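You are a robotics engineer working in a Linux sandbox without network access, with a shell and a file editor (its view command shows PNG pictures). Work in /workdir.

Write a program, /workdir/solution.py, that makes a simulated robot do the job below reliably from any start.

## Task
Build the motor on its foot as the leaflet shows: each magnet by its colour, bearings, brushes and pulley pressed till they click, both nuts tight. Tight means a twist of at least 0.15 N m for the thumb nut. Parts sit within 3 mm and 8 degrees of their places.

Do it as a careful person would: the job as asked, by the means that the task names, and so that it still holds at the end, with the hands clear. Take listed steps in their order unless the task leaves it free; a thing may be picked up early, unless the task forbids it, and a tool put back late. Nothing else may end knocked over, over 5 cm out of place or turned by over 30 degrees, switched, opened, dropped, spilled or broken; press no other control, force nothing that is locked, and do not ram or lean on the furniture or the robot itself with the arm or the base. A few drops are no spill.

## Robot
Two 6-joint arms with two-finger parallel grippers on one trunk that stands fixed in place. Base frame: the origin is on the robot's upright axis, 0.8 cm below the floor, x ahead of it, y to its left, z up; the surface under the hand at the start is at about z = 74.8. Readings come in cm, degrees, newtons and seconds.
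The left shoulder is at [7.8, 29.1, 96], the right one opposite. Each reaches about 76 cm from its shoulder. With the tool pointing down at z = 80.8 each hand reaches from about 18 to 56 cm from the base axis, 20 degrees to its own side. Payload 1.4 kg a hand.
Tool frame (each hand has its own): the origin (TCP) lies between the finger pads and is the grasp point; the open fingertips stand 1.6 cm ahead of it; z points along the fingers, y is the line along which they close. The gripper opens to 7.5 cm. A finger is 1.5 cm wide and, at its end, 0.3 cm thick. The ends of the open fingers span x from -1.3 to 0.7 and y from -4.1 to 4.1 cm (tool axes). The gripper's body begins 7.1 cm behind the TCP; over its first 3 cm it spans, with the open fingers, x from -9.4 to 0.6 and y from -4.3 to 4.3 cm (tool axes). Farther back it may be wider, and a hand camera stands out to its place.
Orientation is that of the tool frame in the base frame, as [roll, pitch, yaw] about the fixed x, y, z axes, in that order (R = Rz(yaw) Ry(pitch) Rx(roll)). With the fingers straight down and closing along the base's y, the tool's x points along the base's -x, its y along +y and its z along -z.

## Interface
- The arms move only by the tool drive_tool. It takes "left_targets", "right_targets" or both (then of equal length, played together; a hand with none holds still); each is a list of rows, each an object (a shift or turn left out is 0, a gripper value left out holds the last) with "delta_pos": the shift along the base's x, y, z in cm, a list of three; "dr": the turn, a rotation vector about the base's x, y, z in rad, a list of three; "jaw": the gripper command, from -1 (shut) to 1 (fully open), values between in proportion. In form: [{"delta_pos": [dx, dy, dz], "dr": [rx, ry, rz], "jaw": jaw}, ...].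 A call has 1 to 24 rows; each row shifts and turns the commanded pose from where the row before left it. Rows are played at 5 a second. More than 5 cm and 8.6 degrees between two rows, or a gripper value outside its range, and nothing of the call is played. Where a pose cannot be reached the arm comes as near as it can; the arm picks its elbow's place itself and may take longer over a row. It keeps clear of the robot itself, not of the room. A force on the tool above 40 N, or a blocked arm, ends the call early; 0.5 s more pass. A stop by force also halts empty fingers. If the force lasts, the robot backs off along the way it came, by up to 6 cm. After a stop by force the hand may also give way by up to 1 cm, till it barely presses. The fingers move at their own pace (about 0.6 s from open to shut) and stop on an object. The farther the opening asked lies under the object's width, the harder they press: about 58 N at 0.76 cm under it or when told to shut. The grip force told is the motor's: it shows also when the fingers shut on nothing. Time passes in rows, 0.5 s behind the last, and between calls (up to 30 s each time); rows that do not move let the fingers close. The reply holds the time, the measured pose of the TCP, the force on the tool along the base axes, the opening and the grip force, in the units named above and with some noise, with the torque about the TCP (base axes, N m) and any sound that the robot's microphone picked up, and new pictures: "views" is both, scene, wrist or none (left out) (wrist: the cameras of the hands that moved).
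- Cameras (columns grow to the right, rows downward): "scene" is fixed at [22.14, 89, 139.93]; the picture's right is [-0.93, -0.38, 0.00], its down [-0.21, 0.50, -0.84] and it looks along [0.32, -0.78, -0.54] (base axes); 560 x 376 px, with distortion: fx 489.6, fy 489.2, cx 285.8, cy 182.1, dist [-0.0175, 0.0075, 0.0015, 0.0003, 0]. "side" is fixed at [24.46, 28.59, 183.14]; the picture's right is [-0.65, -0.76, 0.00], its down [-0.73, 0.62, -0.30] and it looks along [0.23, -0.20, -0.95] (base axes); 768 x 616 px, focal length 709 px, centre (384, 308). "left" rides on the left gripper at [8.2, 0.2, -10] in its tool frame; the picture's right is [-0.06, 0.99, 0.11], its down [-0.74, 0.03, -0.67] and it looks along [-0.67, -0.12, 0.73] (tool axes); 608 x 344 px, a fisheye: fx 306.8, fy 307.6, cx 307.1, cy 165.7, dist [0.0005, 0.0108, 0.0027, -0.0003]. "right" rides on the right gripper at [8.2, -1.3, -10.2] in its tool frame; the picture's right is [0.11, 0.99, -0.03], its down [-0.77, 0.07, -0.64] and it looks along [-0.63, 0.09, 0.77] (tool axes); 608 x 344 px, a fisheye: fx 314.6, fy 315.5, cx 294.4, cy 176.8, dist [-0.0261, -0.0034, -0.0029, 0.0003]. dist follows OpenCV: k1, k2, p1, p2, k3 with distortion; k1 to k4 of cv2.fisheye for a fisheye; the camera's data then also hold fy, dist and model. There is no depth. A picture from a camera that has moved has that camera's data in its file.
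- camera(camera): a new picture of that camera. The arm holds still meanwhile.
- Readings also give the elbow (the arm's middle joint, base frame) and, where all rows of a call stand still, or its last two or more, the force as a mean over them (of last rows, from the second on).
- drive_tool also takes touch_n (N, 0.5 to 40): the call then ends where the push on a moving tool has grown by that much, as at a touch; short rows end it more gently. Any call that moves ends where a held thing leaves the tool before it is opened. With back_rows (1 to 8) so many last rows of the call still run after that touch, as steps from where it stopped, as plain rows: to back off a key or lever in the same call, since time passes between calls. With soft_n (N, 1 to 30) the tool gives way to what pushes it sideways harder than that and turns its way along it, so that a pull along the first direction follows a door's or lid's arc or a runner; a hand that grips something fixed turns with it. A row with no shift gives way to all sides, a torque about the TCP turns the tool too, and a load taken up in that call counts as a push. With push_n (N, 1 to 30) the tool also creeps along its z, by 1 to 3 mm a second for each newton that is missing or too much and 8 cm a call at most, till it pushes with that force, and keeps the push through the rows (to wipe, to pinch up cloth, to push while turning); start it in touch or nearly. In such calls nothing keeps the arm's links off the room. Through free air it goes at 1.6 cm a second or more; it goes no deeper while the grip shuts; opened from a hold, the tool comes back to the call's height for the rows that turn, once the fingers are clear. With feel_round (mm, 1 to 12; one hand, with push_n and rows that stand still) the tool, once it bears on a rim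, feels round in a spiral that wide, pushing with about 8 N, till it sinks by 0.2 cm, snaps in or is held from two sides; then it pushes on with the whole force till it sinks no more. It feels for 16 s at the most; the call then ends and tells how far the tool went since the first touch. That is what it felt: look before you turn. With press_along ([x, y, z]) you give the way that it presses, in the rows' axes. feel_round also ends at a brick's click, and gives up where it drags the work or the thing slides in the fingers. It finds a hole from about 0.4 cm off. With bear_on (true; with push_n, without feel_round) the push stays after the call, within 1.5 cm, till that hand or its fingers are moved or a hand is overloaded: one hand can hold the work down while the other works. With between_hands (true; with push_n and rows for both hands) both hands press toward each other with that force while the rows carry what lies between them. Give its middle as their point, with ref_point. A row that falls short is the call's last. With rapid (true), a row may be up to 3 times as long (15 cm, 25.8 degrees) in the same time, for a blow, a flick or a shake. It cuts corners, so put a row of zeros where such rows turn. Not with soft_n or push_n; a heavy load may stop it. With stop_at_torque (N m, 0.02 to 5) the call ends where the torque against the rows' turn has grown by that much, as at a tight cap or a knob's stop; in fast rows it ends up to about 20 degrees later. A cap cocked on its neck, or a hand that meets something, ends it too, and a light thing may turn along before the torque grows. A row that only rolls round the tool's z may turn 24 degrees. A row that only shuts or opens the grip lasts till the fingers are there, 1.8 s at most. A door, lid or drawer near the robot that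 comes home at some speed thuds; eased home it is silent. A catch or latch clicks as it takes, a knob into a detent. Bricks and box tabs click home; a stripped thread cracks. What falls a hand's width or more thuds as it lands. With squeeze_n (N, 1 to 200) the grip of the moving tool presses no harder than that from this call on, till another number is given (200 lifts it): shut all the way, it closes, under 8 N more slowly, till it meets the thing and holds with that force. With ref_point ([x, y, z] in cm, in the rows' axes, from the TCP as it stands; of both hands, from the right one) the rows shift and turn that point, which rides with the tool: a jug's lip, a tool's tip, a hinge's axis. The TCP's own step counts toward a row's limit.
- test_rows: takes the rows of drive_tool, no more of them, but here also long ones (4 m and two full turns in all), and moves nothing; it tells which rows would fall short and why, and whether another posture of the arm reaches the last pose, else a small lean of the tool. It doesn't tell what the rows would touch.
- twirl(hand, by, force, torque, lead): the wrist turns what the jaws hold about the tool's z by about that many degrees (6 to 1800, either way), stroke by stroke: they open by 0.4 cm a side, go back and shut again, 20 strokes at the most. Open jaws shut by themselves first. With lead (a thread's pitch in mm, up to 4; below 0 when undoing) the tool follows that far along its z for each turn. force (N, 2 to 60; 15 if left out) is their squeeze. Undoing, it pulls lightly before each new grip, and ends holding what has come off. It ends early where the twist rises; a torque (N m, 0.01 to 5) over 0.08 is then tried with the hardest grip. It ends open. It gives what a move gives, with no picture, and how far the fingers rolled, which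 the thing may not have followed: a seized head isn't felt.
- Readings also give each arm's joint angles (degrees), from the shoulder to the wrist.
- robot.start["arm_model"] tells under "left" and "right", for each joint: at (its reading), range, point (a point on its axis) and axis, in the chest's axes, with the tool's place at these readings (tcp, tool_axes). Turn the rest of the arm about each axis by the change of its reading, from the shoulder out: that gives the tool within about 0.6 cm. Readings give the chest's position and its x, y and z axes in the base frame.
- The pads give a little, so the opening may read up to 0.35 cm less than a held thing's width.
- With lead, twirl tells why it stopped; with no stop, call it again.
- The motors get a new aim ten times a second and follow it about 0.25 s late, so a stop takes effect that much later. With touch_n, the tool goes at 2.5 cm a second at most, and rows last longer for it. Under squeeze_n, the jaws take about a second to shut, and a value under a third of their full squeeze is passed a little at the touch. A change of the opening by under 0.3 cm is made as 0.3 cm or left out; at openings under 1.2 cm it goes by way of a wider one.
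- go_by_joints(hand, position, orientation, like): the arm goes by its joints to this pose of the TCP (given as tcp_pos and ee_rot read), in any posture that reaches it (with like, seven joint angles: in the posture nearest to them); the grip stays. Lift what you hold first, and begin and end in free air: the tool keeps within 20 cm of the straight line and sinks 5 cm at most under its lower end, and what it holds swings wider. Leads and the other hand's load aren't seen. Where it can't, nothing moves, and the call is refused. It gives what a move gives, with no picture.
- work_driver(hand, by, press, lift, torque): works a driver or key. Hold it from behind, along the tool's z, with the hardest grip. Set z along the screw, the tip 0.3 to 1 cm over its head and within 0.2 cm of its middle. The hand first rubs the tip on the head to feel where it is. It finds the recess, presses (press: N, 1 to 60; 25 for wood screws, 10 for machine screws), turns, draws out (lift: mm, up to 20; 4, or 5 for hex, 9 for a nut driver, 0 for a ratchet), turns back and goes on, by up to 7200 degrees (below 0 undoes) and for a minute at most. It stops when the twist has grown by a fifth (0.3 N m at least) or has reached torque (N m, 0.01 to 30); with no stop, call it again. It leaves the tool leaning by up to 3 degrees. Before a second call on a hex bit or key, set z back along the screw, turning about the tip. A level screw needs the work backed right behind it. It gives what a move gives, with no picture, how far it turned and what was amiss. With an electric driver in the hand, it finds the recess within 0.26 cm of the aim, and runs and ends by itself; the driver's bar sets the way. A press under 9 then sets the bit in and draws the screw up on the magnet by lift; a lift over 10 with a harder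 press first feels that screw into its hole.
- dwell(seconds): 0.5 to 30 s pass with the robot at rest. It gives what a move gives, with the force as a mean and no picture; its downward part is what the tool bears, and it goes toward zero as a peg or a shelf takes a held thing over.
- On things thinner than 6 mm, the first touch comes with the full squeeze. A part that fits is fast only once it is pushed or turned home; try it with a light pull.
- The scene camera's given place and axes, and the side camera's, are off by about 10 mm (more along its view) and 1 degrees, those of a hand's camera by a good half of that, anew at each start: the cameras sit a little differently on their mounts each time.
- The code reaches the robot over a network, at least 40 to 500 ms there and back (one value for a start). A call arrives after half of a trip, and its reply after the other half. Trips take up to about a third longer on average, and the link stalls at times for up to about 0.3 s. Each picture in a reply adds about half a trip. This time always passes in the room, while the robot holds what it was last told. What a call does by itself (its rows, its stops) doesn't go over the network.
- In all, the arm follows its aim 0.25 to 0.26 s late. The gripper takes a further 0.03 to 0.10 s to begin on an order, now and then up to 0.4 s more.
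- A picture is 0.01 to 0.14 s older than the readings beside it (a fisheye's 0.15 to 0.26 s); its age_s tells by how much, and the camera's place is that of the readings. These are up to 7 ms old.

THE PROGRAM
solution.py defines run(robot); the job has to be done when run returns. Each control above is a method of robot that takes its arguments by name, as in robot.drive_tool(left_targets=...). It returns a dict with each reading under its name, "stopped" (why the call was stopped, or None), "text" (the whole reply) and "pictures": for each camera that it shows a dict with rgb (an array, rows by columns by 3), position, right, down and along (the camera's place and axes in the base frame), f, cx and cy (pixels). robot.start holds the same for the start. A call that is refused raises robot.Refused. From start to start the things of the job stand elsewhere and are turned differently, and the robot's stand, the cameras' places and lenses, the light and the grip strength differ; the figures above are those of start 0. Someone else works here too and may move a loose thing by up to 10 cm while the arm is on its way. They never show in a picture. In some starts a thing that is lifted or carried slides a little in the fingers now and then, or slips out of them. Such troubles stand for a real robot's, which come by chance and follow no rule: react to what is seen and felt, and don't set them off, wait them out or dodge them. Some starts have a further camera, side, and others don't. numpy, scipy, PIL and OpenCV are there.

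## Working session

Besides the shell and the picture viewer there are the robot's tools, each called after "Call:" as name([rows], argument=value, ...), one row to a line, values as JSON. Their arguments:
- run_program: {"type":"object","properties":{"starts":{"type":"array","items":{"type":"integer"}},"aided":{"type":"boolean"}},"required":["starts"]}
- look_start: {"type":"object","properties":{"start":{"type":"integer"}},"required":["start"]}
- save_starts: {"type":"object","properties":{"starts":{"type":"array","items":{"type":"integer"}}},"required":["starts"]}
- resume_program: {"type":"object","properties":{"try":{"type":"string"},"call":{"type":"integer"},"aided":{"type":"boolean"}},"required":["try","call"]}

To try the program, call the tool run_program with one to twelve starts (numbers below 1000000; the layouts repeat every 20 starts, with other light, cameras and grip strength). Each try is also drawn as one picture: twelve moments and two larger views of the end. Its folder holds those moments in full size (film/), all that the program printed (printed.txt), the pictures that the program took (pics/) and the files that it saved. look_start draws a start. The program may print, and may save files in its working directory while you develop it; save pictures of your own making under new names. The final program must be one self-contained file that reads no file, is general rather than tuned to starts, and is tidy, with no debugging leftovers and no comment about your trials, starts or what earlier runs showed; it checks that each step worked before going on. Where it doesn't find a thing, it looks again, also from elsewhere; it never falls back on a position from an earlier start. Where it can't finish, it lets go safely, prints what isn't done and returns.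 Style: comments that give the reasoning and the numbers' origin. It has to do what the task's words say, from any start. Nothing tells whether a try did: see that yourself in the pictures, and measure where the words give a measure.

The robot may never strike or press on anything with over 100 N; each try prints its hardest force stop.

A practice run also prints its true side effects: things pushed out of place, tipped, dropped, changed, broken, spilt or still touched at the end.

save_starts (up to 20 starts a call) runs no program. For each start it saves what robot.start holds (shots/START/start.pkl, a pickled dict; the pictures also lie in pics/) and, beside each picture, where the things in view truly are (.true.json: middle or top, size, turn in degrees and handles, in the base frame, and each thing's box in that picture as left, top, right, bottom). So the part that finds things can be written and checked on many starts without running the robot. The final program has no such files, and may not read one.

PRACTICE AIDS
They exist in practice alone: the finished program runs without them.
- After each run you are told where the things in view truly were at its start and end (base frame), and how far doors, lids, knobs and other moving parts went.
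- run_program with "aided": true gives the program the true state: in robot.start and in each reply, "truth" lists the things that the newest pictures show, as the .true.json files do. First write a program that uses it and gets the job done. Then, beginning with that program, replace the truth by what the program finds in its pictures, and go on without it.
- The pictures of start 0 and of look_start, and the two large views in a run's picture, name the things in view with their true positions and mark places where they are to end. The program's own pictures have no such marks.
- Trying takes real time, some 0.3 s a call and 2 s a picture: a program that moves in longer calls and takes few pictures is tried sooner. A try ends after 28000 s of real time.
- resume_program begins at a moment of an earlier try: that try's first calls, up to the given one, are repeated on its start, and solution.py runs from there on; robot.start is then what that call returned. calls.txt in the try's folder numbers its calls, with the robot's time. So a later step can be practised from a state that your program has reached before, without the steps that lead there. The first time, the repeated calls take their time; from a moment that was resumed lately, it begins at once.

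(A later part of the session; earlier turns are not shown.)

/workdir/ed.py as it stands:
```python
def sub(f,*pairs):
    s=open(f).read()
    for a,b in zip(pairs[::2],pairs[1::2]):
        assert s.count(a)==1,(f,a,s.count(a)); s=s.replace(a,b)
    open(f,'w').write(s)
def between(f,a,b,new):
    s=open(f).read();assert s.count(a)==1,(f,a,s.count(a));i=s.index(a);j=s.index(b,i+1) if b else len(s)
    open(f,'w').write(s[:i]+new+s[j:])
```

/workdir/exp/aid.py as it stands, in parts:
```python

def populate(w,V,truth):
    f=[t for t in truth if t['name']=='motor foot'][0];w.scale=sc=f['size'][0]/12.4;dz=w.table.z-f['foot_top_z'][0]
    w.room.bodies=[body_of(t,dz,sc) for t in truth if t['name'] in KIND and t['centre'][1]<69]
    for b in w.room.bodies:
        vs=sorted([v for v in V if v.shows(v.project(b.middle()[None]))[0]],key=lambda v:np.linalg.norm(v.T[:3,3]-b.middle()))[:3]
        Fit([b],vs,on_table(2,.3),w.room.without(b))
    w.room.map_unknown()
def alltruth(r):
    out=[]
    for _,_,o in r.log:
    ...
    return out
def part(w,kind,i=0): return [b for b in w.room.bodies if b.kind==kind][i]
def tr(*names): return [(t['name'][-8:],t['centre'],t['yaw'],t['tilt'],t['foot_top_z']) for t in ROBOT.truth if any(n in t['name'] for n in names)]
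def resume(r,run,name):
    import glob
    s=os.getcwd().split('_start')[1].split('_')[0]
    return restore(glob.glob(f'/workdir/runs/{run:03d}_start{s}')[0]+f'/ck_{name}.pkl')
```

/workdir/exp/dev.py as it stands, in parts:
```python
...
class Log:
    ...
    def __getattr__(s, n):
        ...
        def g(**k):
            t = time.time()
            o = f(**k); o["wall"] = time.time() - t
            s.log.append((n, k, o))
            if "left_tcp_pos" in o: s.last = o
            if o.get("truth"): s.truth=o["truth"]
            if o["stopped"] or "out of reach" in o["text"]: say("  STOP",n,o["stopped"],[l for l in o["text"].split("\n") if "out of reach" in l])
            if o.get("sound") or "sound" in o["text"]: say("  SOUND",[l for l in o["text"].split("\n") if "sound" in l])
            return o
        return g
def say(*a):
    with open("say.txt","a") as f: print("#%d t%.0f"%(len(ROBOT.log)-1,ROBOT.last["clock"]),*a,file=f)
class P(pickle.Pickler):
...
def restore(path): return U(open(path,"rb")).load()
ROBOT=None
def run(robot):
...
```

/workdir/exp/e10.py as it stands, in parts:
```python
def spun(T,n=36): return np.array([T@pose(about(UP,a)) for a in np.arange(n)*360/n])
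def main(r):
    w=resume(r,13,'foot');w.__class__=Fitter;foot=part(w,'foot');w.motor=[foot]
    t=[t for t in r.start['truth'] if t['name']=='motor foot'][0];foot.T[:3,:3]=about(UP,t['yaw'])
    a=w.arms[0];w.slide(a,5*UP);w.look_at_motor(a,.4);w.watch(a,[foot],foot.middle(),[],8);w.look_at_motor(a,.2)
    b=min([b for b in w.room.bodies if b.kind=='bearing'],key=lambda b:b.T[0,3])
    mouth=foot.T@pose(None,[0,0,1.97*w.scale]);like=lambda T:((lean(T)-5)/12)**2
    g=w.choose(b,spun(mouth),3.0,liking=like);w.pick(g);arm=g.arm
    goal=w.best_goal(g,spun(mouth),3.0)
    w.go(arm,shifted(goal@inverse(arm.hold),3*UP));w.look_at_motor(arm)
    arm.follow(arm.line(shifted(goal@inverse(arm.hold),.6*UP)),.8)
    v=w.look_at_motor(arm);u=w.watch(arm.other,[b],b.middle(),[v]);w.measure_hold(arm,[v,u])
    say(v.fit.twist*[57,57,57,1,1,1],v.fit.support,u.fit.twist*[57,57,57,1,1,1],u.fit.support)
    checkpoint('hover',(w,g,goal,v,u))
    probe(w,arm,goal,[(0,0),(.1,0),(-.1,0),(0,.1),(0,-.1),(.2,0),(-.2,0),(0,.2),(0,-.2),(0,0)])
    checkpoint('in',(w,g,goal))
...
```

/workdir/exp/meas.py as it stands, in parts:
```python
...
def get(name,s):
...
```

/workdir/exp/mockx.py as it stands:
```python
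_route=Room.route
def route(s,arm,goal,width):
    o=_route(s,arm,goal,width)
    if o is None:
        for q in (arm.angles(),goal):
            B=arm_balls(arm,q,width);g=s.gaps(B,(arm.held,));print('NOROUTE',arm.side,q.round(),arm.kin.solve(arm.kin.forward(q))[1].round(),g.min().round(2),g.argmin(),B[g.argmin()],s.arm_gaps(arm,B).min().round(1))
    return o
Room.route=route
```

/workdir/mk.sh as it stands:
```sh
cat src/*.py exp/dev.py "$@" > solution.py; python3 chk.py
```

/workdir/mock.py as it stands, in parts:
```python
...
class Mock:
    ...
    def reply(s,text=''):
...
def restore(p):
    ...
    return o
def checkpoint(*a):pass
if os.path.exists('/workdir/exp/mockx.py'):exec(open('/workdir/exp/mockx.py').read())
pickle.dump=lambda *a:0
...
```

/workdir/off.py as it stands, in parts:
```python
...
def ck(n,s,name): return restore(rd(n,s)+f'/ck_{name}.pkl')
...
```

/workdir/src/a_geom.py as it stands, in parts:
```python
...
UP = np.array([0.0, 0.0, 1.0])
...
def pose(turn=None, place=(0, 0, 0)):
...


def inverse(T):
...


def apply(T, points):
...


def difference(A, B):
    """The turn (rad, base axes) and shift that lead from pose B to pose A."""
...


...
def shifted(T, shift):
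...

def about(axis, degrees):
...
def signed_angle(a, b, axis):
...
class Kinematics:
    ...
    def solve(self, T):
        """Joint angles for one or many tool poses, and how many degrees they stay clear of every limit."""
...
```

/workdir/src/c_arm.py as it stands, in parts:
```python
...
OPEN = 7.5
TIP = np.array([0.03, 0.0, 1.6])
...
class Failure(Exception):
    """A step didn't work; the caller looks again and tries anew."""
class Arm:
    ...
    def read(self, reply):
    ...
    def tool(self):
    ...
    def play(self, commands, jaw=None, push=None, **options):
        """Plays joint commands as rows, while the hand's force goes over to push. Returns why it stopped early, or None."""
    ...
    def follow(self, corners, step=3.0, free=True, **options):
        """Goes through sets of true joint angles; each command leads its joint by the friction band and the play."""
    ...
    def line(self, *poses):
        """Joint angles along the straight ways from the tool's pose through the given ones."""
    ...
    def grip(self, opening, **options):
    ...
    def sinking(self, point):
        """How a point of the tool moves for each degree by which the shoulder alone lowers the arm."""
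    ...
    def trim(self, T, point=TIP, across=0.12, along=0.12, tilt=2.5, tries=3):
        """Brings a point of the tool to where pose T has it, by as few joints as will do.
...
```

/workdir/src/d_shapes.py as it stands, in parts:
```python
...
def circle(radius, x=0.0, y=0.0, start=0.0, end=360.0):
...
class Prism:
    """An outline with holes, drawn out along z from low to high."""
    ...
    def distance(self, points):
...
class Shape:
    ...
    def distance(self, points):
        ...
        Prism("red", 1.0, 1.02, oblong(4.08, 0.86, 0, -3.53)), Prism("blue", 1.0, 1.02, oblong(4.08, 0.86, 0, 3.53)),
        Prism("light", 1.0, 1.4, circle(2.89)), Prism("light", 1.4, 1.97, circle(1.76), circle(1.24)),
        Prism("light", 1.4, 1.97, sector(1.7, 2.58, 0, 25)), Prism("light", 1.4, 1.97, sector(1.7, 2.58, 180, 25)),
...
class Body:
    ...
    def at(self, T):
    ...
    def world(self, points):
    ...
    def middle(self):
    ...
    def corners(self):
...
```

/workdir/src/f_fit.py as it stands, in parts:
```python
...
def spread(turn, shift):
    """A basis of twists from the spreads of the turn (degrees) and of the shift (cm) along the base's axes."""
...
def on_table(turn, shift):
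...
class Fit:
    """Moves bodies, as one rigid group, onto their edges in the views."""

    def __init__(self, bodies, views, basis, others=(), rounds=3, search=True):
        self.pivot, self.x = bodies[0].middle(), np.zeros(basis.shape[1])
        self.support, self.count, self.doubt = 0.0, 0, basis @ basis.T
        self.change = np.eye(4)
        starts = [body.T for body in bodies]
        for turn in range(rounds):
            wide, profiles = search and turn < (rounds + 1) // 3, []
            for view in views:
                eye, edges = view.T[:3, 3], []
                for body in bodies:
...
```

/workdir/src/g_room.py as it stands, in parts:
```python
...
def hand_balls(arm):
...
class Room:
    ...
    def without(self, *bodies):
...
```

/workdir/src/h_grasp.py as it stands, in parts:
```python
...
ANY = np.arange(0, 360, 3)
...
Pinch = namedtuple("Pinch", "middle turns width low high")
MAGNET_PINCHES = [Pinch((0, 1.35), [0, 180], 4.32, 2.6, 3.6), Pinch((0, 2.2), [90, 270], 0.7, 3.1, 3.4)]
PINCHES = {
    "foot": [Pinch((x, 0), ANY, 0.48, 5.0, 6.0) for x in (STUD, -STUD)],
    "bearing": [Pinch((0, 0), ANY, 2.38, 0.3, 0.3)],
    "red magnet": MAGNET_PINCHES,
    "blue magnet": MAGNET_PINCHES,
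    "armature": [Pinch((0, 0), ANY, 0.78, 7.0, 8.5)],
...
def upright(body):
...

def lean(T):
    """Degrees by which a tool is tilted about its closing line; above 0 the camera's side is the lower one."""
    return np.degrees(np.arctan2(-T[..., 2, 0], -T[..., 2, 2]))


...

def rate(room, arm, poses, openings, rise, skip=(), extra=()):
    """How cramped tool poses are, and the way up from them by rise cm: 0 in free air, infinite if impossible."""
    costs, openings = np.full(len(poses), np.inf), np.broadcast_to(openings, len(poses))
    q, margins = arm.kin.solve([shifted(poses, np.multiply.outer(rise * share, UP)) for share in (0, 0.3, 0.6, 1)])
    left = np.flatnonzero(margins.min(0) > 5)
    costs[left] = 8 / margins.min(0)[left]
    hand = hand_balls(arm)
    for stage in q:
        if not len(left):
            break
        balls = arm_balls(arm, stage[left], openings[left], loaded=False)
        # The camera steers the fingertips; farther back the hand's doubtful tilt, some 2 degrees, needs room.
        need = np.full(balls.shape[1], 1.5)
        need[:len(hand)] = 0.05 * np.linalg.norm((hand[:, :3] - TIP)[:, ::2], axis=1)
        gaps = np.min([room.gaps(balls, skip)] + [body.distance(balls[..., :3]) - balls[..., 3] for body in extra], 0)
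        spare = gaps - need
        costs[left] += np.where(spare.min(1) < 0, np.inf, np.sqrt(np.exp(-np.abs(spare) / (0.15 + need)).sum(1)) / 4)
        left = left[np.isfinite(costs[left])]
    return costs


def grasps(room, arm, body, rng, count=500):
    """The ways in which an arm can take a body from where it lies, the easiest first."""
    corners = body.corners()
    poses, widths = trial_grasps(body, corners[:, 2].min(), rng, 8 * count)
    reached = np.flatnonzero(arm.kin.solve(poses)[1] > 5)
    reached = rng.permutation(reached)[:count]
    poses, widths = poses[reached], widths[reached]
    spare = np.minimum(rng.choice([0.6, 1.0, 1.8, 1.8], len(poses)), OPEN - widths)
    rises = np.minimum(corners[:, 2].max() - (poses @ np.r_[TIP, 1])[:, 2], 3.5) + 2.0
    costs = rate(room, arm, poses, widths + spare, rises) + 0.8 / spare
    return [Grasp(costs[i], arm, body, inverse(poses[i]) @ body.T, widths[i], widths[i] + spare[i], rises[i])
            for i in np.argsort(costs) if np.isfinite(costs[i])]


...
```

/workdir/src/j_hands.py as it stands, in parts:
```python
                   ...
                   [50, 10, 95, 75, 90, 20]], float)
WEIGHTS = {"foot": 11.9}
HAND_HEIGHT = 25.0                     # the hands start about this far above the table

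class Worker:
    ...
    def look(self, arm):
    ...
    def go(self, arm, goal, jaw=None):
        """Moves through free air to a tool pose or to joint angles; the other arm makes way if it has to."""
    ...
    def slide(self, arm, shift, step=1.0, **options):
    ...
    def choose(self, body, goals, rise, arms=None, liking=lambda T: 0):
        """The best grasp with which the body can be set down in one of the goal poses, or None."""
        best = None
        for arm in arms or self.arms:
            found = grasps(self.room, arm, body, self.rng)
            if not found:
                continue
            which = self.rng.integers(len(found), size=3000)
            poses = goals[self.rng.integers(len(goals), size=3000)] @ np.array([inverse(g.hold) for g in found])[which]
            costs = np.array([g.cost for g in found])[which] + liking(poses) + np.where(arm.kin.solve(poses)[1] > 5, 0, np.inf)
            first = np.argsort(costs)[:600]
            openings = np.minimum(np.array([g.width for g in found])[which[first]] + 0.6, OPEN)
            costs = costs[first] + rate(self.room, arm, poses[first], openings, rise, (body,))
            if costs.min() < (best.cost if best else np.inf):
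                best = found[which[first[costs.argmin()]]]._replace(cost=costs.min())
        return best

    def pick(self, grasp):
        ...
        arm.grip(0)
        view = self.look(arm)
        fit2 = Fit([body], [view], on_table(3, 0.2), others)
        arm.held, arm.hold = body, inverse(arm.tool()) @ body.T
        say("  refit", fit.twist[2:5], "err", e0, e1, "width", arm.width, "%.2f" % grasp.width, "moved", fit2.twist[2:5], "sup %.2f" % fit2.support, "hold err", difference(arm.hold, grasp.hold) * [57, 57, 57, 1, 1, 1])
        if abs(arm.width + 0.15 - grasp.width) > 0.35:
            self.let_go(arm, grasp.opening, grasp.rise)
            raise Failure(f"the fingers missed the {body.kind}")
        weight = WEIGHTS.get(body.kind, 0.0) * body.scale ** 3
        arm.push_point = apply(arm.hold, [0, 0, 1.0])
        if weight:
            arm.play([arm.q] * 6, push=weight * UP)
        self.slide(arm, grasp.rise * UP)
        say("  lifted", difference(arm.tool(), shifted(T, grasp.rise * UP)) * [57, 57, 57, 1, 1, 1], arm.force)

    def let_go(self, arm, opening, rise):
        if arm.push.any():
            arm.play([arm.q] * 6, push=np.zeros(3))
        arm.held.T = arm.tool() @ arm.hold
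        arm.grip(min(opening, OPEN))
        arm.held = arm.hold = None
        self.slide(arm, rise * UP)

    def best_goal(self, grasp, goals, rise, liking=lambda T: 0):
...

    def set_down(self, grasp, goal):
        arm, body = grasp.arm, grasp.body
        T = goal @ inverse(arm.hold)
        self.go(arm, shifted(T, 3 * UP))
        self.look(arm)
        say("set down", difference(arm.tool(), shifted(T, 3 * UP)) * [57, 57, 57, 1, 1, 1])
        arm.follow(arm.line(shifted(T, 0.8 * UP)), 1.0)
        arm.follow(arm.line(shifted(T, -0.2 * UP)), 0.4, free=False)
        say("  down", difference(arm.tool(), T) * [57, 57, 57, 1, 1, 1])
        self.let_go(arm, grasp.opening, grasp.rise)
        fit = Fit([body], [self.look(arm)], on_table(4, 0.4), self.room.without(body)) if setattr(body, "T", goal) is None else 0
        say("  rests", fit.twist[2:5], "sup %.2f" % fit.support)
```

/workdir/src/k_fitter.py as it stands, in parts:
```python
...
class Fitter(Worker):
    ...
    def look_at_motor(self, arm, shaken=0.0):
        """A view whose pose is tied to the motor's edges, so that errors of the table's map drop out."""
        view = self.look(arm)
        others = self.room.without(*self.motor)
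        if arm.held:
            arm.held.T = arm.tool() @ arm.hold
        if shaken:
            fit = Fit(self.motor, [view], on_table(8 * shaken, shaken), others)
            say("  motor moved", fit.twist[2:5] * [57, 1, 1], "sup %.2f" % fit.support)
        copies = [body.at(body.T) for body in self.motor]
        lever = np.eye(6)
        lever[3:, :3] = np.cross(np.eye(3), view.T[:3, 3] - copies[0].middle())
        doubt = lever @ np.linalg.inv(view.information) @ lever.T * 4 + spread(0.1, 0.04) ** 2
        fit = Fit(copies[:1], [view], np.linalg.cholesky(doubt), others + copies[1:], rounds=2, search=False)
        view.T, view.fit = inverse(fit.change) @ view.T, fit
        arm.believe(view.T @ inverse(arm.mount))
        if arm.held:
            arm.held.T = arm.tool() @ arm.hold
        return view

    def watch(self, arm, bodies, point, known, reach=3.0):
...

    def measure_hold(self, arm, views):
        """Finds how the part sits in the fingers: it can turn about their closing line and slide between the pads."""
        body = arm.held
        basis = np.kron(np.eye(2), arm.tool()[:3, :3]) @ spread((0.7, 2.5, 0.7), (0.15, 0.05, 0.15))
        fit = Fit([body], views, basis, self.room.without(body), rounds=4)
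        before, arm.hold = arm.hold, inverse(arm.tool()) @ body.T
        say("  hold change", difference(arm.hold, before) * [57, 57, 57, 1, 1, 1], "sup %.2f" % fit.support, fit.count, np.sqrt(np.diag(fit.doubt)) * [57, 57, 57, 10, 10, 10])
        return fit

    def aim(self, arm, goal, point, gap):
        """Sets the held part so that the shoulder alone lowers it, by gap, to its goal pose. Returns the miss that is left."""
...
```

View /tmp/a.png

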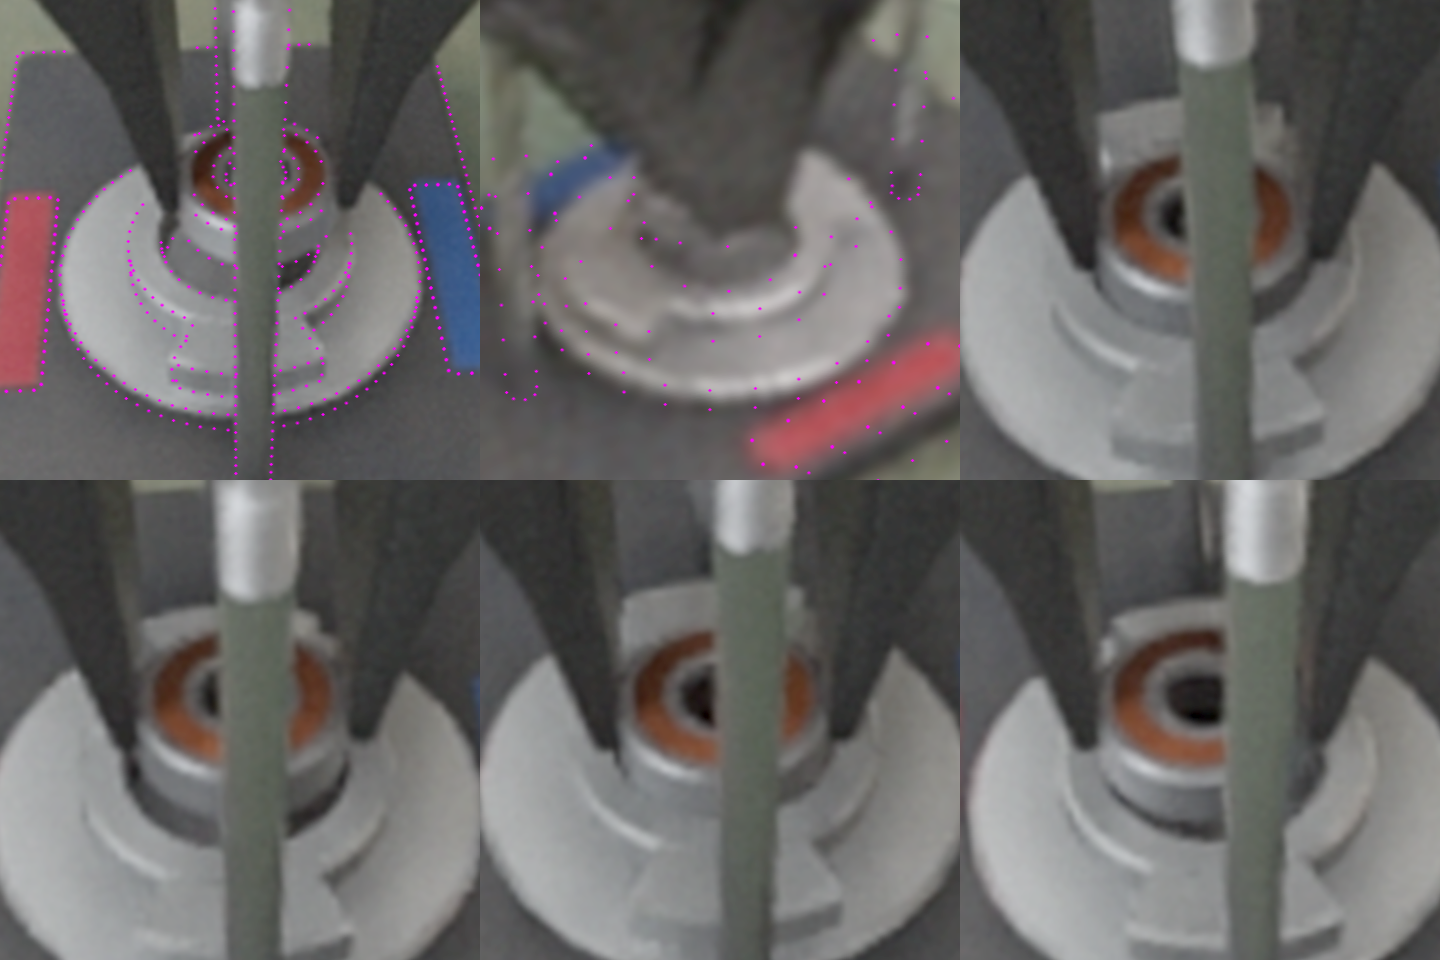

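```bash
cd /workdir && export OMP_NUM_THREADS=1
head -2 runs/015*/calls.txt; tail -1 runs/015*/calls.txt; python3 - <<'EOF'
from ed import *
sub('exp/dev.py','''            if o.get("sound") or "sound" in o["text"]: say("  SOUND",[l for l in o["text"].split("\\n") if "sound" in l])
''','''            x=[l for l in o["text"].split("\\n") if not l.startswith(("left_","right_","clock","chest","left joints","right joints"))]
            if x and n!="camera": say("  TEXT",x,[k for k in o if k not in s.start and 'mean' not in k and 'joints allow' not in k and k!='wall'])
''','''            if o["stopped"] or "out of reach" in o["text"]: say("  STOP",n,o["stopped"],[l for l in o["text"].split("\\n") if "out of reach" in l])
''','','len(ROBOT.log)-1,','len(ROBOT.log)-1+BASE,','ROBOT=None','ROBOT=None;BASE=0')
sub('exp/aid.py','''    return restore(glob.glob(f'/workdir/runs/{run:03d}_start{s}')[0]+f'/ck_{name}.pkl')''','''    global BASE
    d=f'/workdir/runs/{run:03d}_start{s}';BASE=int([l for l in open(d+'/say.txt') if l.strip().endswith('CHECKPOINT '+name)][-1].split()[0][1:])
    return restore(d+f'/ck_{name}.pkl')''')
sub('src/d_shapes.py','Prism("light", 1.4, 1.97, circle(1.76), circle(1.24))','Prism("light", 1.4, 2.1, circle(1.76), circle(1.24))')
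sub('src/f_fit.py','''rounds=3, search=True):
        self.pivot, self.x = bodies[0].middle(), np.zeros(basis.shape[1])''','''rounds=3, search=True, pivot=None):
        self.pivot, self.x = bodies[0].middle() if pivot is None else pivot, np.zeros(basis.shape[1])''')
sub('src/h_grasp.py',', Pinch((0, 2.2), [90, 270], 0.7, 3.1, 3.4)]',']','2.6, 3.6)','2.6, 3.9)','2.38, 0.3, 0.3','2.38, 0.35, 0.35',
'''    left = np.flatnonzero(margins.min(0) > 5)
    costs[left] = 8 / margins.min(0)[left]
    hand = hand_balls(arm)
''','''    left = np.flatnonzero(margins.min(0) > 5)
    costs[left] = 8 / margins.min(0)[left]
    hand = hand_balls(arm)
''','''def rate(room''','''def possible(room, arm, poses):
    """A quick test: the arm reaches the tool poses, and the back of the hand stays above the table."""
    hand = hand_balls(arm)
    hand = hand[(hand[:, 0] < -8) | (hand[:, 0] > 7)]
    return (arm.kin.solve(poses)[1] > 5) & ((poses[:, 2, :3] @ hand[:, :3].T + poses[:, 2, 3:] - hand[:, 3]).min(1) > room.table.z + 0.5)


def rate(room''','np.flatnonzero(arm.kin.solve(poses)[1] > 5)','np.flatnonzero(possible(room, arm, poses))')
sub('src/j_hands.py','np.where(arm.kin.solve(poses)[1] > 5, 0, np.inf)','np.where(possible(self.room, arm, poses), 0, np.inf)',
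'''        weight = WEIGHTS.get(body.kind, 0.0) * body.scale ** 3
        arm.push_point = apply(arm.hold, [0, 0, 1.0])
        if weight:
            arm.play([arm.q] * 6, push=weight * UP)
''','','WEIGHTS = {"foot": 11.9}\n','','''        if arm.push.any():
            arm.play([arm.q] * 6, push=np.zeros(3))
''','')
between('src/j_hands.py','    def set_down',None,'''    def set_down(self, grasp, goal):
        arm, body = grasp.arm, grasp.body
        self.go(arm, shifted(goal @ inverse(arm.hold), 2 * UP))
        self.measure_hold(arm, [self.look(arm)])
        T = goal @ inverse(arm.hold)
        arm.follow(arm.line(shifted(T, 0.5 * UP)), 0.8)
        self.lower(arm, (arm.tool() - T)[2, 3] + 0.25)
        say("  down", difference(arm.tool(), T) * [57, 57, 57, 1, 1, 1])
        self.let_go(arm, grasp.opening, grasp.rise)
        body.T = resting(body, self.table.z)
        fit = Fit([body], [self.look(arm)], on_table(4, 0.3), self.room.without(body))
        say("  rests", fit.twist[2:5], "sup %.2f" % fit.support, tr(body.kind))

    def lower(self, arm, depth, point=TIP):
        """Lowers the hand by the shoulder alone, so that no other joint breaks loose."""
        turn = depth / -arm.sinking(point)[2]
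        return arm.play([arm.q + [0, arm.band[1] + turn * share, 0, 0, 0, 0] for share in np.linspace(0, 1, 7)])

    def measure_hold(self, arm, views):
        """Finds how the part sits in the fingers: it can turn about their closing line and slide between the pads."""
        body = arm.held
        body.T = arm.tool() @ arm.hold
        basis = np.kron(np.eye(2), arm.tool()[:3, :3]) @ spread((0.7, 2.5, 0.7), (0.15, 0.05, 0.15))
        fit = Fit([body], views, basis, self.room.without(body), rounds=4, pivot=apply(arm.tool(), TIP))
        before, arm.hold = arm.hold, inverse(arm.tool()) @ body.T
        say("  hold change", difference(arm.hold, before) * [57, 57, 57, 1, 1, 1], "sup %.2f" % fit.support, fit.count, np.sqrt(np.diag(fit.doubt)) * [57, 57, 57, 10, 10, 10])
        return fit

    def free_spots(self, body, count=4):
        """Places on the table that both arms reach easily, with the most room round them."""
        spots = np.array([[x, y, self.table.z] for x in range(30, 48, 2) for y in range(-24, 25, 2)], float)
        room = np.min([other.distance(spots + 0.5 * UP) - 0.5 * np.ptp(other.corners()[:, 2]) for other in self.room.without(body)], 0)
        reach = np.max([np.linalg.norm((spots - arm.kin.base)[:, :2], axis=1) for arm in self.arms], 0)
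        costs = 12 / np.maximum(room - 0.6 * body.shape.radius, 0.01) + np.maximum(reach - 48, 0) / 6
        return spots[np.argsort(costs)[:count]]

    def fetch(self, body, goals, rise, liking):
        """Takes a body so that it can be set into one of the goal poses, changing the grasp on the table if need be."""
        for hop in range(4):
            grasp = self.choose(body, goals, rise, liking=liking)
            say("fetch", body.kind, hop, grasp and grasp.cost)
            if grasp and (grasp.cost < 5 or hop):
                self.pick(grasp)
                return grasp
            spots, plans = self.free_spots(body), []
            standing = np.vstack([spun(pose(None, spot)) for spot in spots])
            if body.kind.endswith("magnet") and not upright(body):
                standing = np.array([grounded(body.at(T @ pose(about([1, 0, 0], tilt))), self.table.z) for T in standing for tilt in (-5, 5)])
                plans.append((self.choose(body, standing, 3.0), standing))
                goals_next, liking_next = standing, lambda T: 0
            else:
                goals_next, liking_next = goals, liking
            if not plans or not plans[0][0]:
                here, ahead = body.T, []
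                turns = range(0, 360, 30) if not upright(body) or body.kind == "shield" else (0,)
                for spot, turn in zip(itertools.cycle(spots), list(turns) * (4 if len(turns) == 1 else 1)):
                    body.T = pose(about(UP, turn), spot) @ shifted(here, -body.at(here).middle())
                    body.T = resting(body, self.table.z)
                    after = self.choose(body, goals_next, rise, liking=liking_next)
                    ahead += [(after.cost, body.T)] if after else []
                body.T = here
                for cost, T in sorted(ahead, key=lambda pair: pair[0]):
                    stops = spun(T) if len(turns) == 1 else T[None]
                    step = self.choose(body, stops, 3.0)
                    plans.append((step and step._replace(cost=step.cost + cost), stops))
            plans = [plan for plan in plans if plan[0]]
            if not plans:
                raise Failure(f"no grasp is found for the {body.kind}")
            step, stops = min(plans, key=lambda plan: plan[0].cost)
            self.pick(step)
            self.set_down(step, self.best_goal(step, stops, 3.0))
        raise Failure(f"the {body.kind} can't be brought into a good grasp")
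''')
sub('src/h_grasp.py','''def lean(T)''','''def spun(T, count=36):
    return np.array([T @ pose(about(UP, 360 * k / count)) for k in range(count)])


def grounded(body, floor):
    return shifted(body.T, (floor - body.corners()[:, 2].min()) * UP)


def resting(body, floor):
    """The pose into which a body that was let go a little askew settles on a level floor."""
    up = body.T[2, :3]
    flat = np.sign(up) * (np.abs(up) == np.abs(up).max())
    if not upright(body) and PINCHES[body.kind][0].turns is ANY:
        flat = up
    turn = Rotation.align_vectors([UP], [body.T[:3, :3] @ flat])[0].as_matrix()
    return grounded(body.at(pose(turn, body.middle()) @ shifted(body.T, -body.middle())), floor)


def lean(T)''')
between('src/k_fitter.py','    def measure_hold',None,'''    def aim(self, arm, goal, point):
        """Sets the held part so that the shoulder alone lowers it to its goal pose. Returns how high above that it is."""
        inside = apply(arm.hold, point)
        for attempt in range(6):
            if PINCHES[arm.held.kind][0].turns is ANY:
                goal = goal @ pose(about(UP, signed_angle(goal[:3, 0], arm.held.T[:3, 0], goal[:3, 2])))
            T, way = goal @ inverse(arm.hold), arm.sinking(inside) / arm.sinking(inside)[2]
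            miss = apply(arm.tool(), inside) - apply(T, inside)
            height, before = miss[2], arm.q
            if attempt == 5:
                break
            if height < 0.15 or np.linalg.norm(miss - way * 0.45) > 0.5:
                arm.follow(arm.line(shifted(T, 1.3 * UP), shifted(T, 0.5 * way)), 0.6, free=height > 0.15)
            else:
                arm.trim(shifted(T, way * np.clip(height, 0.35, 0.6)), inside, across=0.035, along=0.2, tilt=0.8 if arm.held.shape.radius > 3 else 2.0)
            if arm.q is before:
                break
            self.look_at_motor(arm)
        say("  aimed", attempt, miss - way * height, "h %.2f" % height, difference(arm.tool(), T)[:3] * 57)
        return height

    def sight(self, arm, target, point):
        """Measures, with both cameras, the held part and the loose part that it is to go onto."""
        body = arm.held
        views = [self.look_at_motor(arm, 0.05)]
        views.append(self.watch(arm.other, [body, target], apply(body.T, point), views, max(3.0, body.shape.radius)))
        if target.kind == "armature":
            fit = Fit([target], views, spread((1.5, 1.5, 0), (0.03, 0.03, 0.05)), self.room.without(target), rounds=4, pivot=target.T[:3, 3])
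            say("  armature", fit.twist * [57, 57, 57, 1, 1, 1], "sup %.2f" % fit.support, target.T[:2, 2] * 57)
        self.measure_hold(arm, views)
        self.views = views

    def enter(self, arm, gate, target, point=(0, 0, 0), depth=0.15):
        """Leads the held part into an opening; gate() is its pose when it stands at the mouth."""
        for shift in ((0, 0), (0, 0), (0.08, 0), (-0.08, 0), (0, 0.08), (0, -0.08)):
            arm.follow(arm.line(shifted(gate() @ inverse(arm.hold), 1.3 * UP), shifted(gate() @ inverse(arm.hold), 0.7 * UP)), 0.8)
            self.sight(arm, target, point)
            height = self.aim(arm, shifted(gate(), [*shift, 0]), point)
            self.lower(arm, height + 0.7, apply(arm.hold, point))
            self.look_at_motor(arm)
            sunk = apply(gate(), point) - apply(arm.held.T, point)
            say("  enter", shift, "at", -sunk, tr(arm.held.kind)[-2:])
            snap(self, arm.held.kind)
            if sunk[2] > depth:
                return
        raise Failure(f"the {arm.held.kind} doesn't go in")

    def press(self, arm, T, opening):
        """Presses down with the fingertips, which touch at tool pose T, till something clicks."""
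        self.go(arm, shifted(T, 1.5 * UP), opening) if np.linalg.norm((arm.tool() - T)[:2, 3]) > 1.5 else arm.grip(opening)
        arm.follow(arm.line(shifted(T, 1.3 * UP), shifted(T, 0.4 * UP)), 0.8)
        self.look_at_motor(arm)
        way = arm.sinking(TIP) / arm.sinking(TIP)[2]
        arm.trim(shifted(T, 0.3 * way), across=0.07, along=0.2)
        self.lower(arm, (arm.tool() - T)[2, 3] + 0.3)
        arm.push_point, touch, clicked = TIP, arm.q, False
        for force in range(8, 38, 4):
            stopped = arm.play([touch] * 3, push=-force * UP)
            say("  press", force, arm.force, apply(arm.tool(), TIP) - apply(T, TIP), arm.q - touch)
            clicked = "click" in arm.reply["text"]
            if stopped or clicked:
                break
        arm.play([arm.q] * 4, push=np.zeros(3))
        self.slide(arm, 2 * UP)
        return clicked
''')
sub('src/k_fitter.py','Fit(copies[:1], [view], np.linalg.cholesky(doubt), others + copies[1:]','Fit(copies, [view], np.linalg.cholesky(doubt), others')
open('exp/aid.py','a').write('''
SN=[0]
def snap(w,name):
    SN[0]+=1
    for v in w.views: v.floats=None
    with open(f"snap_{SN[0]:02d}_{name.replace(' ','')}.pkl","wb") as f: P(f).dump((w.views,w.room.bodies,[(a.held,a.hold) for a in w.arms]))
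''')
open('exp/steps.py','w').write('''
def straight(T): return ((lean(T) - 5) / 12) ** 2
def on(w,body,x=0,y=0,z=0,turn=0): return body.T@pose(about(UP,turn),np.array([x,y,z])*w.scale)
def loose(w,kind): return min([b for b in w.room.without(*w.motor) if b.kind==kind],key=lambda b:b.T[0,3])
def bring(w,b,goals,liking=straight):
    g=w.fetch(b,goals,3.0,liking);goal=w.best_goal(g,goals,3.0)
    w.go(g.arm,shifted(goal@inverse(g.arm.hold),2.0*UP));w.look_at_motor(g.arm)
    return g,g.arm,goal
def gate(target,goal):
    rel=inverse(target.T)@goal
    return lambda: target.T@rel
def sink(w,arm,z):
    """down the guide till the part's origin is at height z"""
    T=shifted(arm.tool(),(z-arm.held.T[2,3]-.25)*UP);arm.follow(arm.line(T),.5,free=False);w.look_at_motor(arm);say('  sunk to',arm.held.T[2,3]-z,tr(arm.held.kind))
def tips_on(arm,P):
    R=arm.tool()[:3,:3];R=Rotation.align_vectors([-UP],[R[:,2]])[0].as_matrix()@R
    return pose(R,P-R@TIP)
def rel(w,b): return difference(b.T,w.motor[0].T)[3:]@w.motor[0].T[:3,:3]/w.scale
def check(w,arm,b,T,basis=None):
    b.T=T;v=w.look_at_motor(arm);u=w.look_at_motor(arm.other);f=Fit([b],[v,u],spread(1.5,.12),w.room.without(b),rounds=4);w.views=[v,u];snap(w,'done'+b.kind)
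    say('CHECK',b.kind,rel(w,b),f.twist[:3]*57,'sup %.2f'%f.support,tr(b.kind,'foot'));w.motor.append(b)
def s_bearing1(w):
    foot=w.motor[0];b=loose(w,'bearing');g,arm,goal=bring(w,b,spun(on(w,foot,z=2.1)))
    end_bearing1(w,g,goal)
def end_bearing1(w,g,goal):
    foot=w.motor[0];arm,b=g.arm,g.body
    w.enter(arm,gate(foot,goal),foot,depth=.1);w.let_go(arm,g.width+.6,1.5);say(tr('bearing'))
    w.press(arm,tips_on(arm,foot.world([0,0,2.4])),1.3);check(w,arm,b,on(w,foot,z=1.4))
def s_magnet(w,kind,turn):
    foot=w.motor[0];b=loose(w,kind);seat=on(w,foot,z=1.4,turn=turn)@pose(None,[0,-.06,0])
    g,arm,goal=bring(w,b,seat[None]);P=np.array([0,2,0])*w.scale
    arm.follow(arm.line(shifted(goal@inverse(arm.hold),1.0*UP)),.8);w.sight(arm,foot,P);snap(w,kind)
    h=w.aim(arm,goal,P);w.lower(arm,h+.3,apply(arm.hold,P));w.look_at_motor(arm);say('  at',rel(w,b),tr(kind))
    w.let_go(arm,g.width+.8,3.);check(w,arm,b,seat)
def s_red(w): s_magnet(w,'red magnet',180)
def s_blue(w): s_magnet(w,'blue magnet',0)
def s_armature(w):
    foot=w.motor[0];b=loose(w,'armature');g,arm,goal=bring(w,b,spun(on(w,foot,z=4.3)))
    w.enter(arm,gate(foot,goal),foot)
    w.enter(arm,gate(foot,shifted(goal,-2.1*w.scale*UP)),foot);sink(w,arm,foot.world([0,0,1.4])[2])
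    w.let_go(arm,3.,4.5);check(w,arm,b,on(w,foot,z=1.4))
def on_shaft(w,kind,z):
    foot=w.motor[0];a=part(w,'armature');b=loose(w,kind);g,arm,goal=bring(w,b,spun(on(w,a,z=10.88)))
    w.enter(arm,gate(a,goal),a);sink(w,arm,foot.world([0,0,z])[2]);return g,arm,b
def s_spacer(w):
    g,arm,b=on_shaft(w,'spacer',6.7);w.let_go(arm,3.,6.);check(w,arm,b,on(w,part(w,'armature'),z=5.08))
def s_can(w):
    foot=w.motor[0];b=loose(w,'can');g,arm,goal=bring(w,b,spun(on(w,foot,z=1.4))) if 0 else (None,)*3
    goals=spun(on(w,foot,z=1.4));g=w.fetch(b,goals,12.,straight);arm=g.arm;goal=shifted(w.best_goal(g,goals,12.),4.4*w.scale*UP)
    w.go(arm,shifted(goal@inverse(arm.hold),8.5*UP));w.look_at_motor(arm)
    arm.follow(arm.line(shifted(goal@inverse(arm.hold),2*UP)),1.2);w.look_at_motor(arm)
    w.enter(arm,gate(foot,goal),foot);sink(w,arm,foot.world([0,0,1.4])[2]);w.let_go(arm,OPEN,7.);check(w,arm,b,on(w,foot,z=1.4))
def s_shield(w):
    foot=w.motor[0];a=part(w,'armature');b=loose(w,'shield');g,arm,goal=bring(w,b,spun(on(w,foot,z=12.28),2))
    w.enter(arm,lambda:pose(goal[:3,:3],a.world([0,0,10.88])),a)
    w.enter(arm,gate(foot,shifted(goal,-(12.28-9.45)*w.scale*UP)),foot);sink(w,arm,foot.world([0,0,7.6])[2]);w.let_go(arm,OPEN,5.);check(w,arm,b,shifted(goal,-(12.28-7.6)*w.scale*UP))
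def s_bearing2(w):
    foot=w.motor[0];g,arm,b=on_shaft(w,'bearing',8.8);w.let_go(arm,g.width+.6,1.5);say(tr('bearing'))
    w.press(arm,tips_on(arm,foot.world([0,0,9.2])),1.3);check(w,arm,b,on(w,foot,z=8.2))
def steps(w,names):
    for n in names.split():
        say('=====',n);globals()['s_'+n](w);checkpoint(n,w)
''')
open('exp/e11.py','w').write('''
def main(r):
    w,g,goal,v,u=resume(r,15,'hover')
    end_bearing1(w,g,shifted(goal,.13*w.scale*UP));checkpoint('bearing1',w)
    steps(w,'red blue armature spacer can shield bearing2')
''')
sub('mock.py','def checkpoint(*a):pass','def checkpoint(*a):pass\ndef snap(*a):pass')
EOF
sh mk.sh exp/aid.py exp/steps.py exp/e11.py; time N=400 python3 mock.py 12 | grep -E "====|fetch|pick|NOROUTE|rror|Fail|line"
```

```text
1 4.0 s drive_tool
2 7.3 s drive_tool
335 517.9 s camera
CRASH AssertionError({'delta_pos': [-0.7070765824708332, -0.6598151208852165, -6.003282358663384], 'dr': [0.019741660892304287, -0.014625377023685252, 0.003
  File "/workdir/solution.py", line 1707, in run
  File "/workdir/solution.py", line 1808, in main
  File "/workdir/solution.py", line 1770, in end_bearing1
  File "/workdir/solution.py", line 1668, in press
  File "/workdir/solution.py", line 278, in play
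  File "/workdir/solution.py", line 1682, in g
  File "/workdir/mock.py", line 24, in drive_tool
AssertionError: {'delta_pos': [-0.7070765824708332, -0.6598151208852165, -6.003282358663384], 'dr': [0.019741660892304287, -0.014625377023685252, 0.0037455371148538176]}
real	0m1.037s
user	0m0.929s
sys	0m0.108s
```

```bash
cd /workdir && export OMP_NUM_THREADS=1; sed -i 's/^#27 t226 CHECKPOINT/#95 t226 CHECKPOINT/' runs/015_start12/say.txt; cat >> exp/mockx.py <<'EOF'
Arm.strain=lambda s,q,f:np.zeros(6)
_play=Arm.play
def play(s,c,jaw=None,push=None,**k):
    o=_play(s,c,jaw,push,**k)
    if push is not None and push[2]<-10: s.reply['text']+='click'
    return o
Arm.play=play
EOF
time N=400 python3 mock.py 12 | grep -E "====|fetch|pick|NOROUTE|rror|Fail|line"
```

```text
CRASH Failure('no grasp is found for the red magnet')
#121 t29 ===== red
#121 t29 fetch red magnet 0 None
  File "/workdir/solution.py", line 1707, in run
  File "/workdir/solution.py", line 1809, in main
  File "/workdir/solution.py", line 1804, in steps
    say('=====',n);globals()['s_'+n](w);checkpoint(n,w)
  File "/workdir/solution.py", line 1777, in s_red
  File "/workdir/solution.py", line 1773, in s_magnet
  File "/workdir/solution.py", line 1748, in bring
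    g=w.fetch(b,goals,3.0,liking);goal=w.best_goal(g,goals,3.0)
  File "/workdir/solution.py", line 1566, in fetch
    raise Failure(f"no grasp is found for the {body.kind}")
Failure: no grasp is found for the red magnet
real	0m4.506s
user	0m4.378s
sys	0m0.118s
```

```bash
cd /workdir && export OMP_NUM_THREADS=1; python3 - <<'EOF'
exec(open('off.py').read());exec(open('exp/aid.py').read())
w,g,goal,v,u=ck(15,12,'hover')
for k in ('red magnet','blue magnet'):
  b=part(w,k);sp=w.free_spots(b);print(sp[:,:2].tolist())
  for a in w.arms:
    G=grasps(w.room,a,b,w.rng);L=[lean(b.T@inverse(g.hold)) for g in G];print(k,a.side,len(G),G and (min(L),max(L)))
  standing = np.vstack([spun(pose(None, s)) for s in sp]);standing = np.array([grounded(b.at(T @ pose(about([1, 0, 0], tilt))), w.table.z) for T in standing for tilt in (-5, 5)])
  here=b.T
  for turn in range(0,360,60):
    b.T=pose(about(UP, turn), sp[0]) @ shifted(here, -b.at(here).middle());b.T=resting(b,w.table.z);o=[]
    for a in w.arms:
        G=grasps(w.room,a,b,w.rng);L=np.array([lean(inverse(g.hold)) for g in G]);o.append((len(G),np.sort(np.abs(L))[:3].round()))
    c=w.choose(b,standing,3.);print(turn,o,c and c.cost)
  b.T=here
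EOF
```

```text
[[30.0, -16.0], [30.0, -18.0], [30.0, -14.0], [30.0, -20.0]]
red magnet left 0 []
red magnet right 191 (np.float64(36.18473711105647), np.float64(46.88055448199921))
0 [(157, array([70., 70., 70.])), (450, array([69., 70., 70.]))] None
60 [(125, array([70., 70., 70.])), (310, array([68., 70., 72.]))] None
120 [(100, array([84., 85., 85.])), (112, array([93., 94., 95.]))] None
180 [(297, array([100., 100., 101.])), (441, array([43., 43., 43.]))] 2.8131662217928532
240 [(294, array([101., 101., 101.])), (433, array([62., 62., 63.]))] None
300 [(140, array([78., 78., 78.])), (136, array([71., 72., 72.]))] None
[[30.0, -16.0], [30.0, -18.0], [30.0, -14.0], [30.0, -20.0]]
blue magnet left 0 []
blue magnet right 0 []
0 [(1, array([103.])), (272, array([62., 62., 62.]))] None
60 [(371, array([56., 56., 57.])), (187, array([73., 74., 74.]))] None
120 [(484, array([43., 43., 43.])), (473, array([66., 66., 66.]))] None
180 [(0, array([], dtype=float64)), (154, array([87., 87., 87.]))] None
240 [(351, array([84., 84., 85.])), (156, array([90., 90., 90.]))] None
300 [(472, array([101., 101., 102.])), (465, array([43., 43., 43.]))] 2.4178395754336943
```

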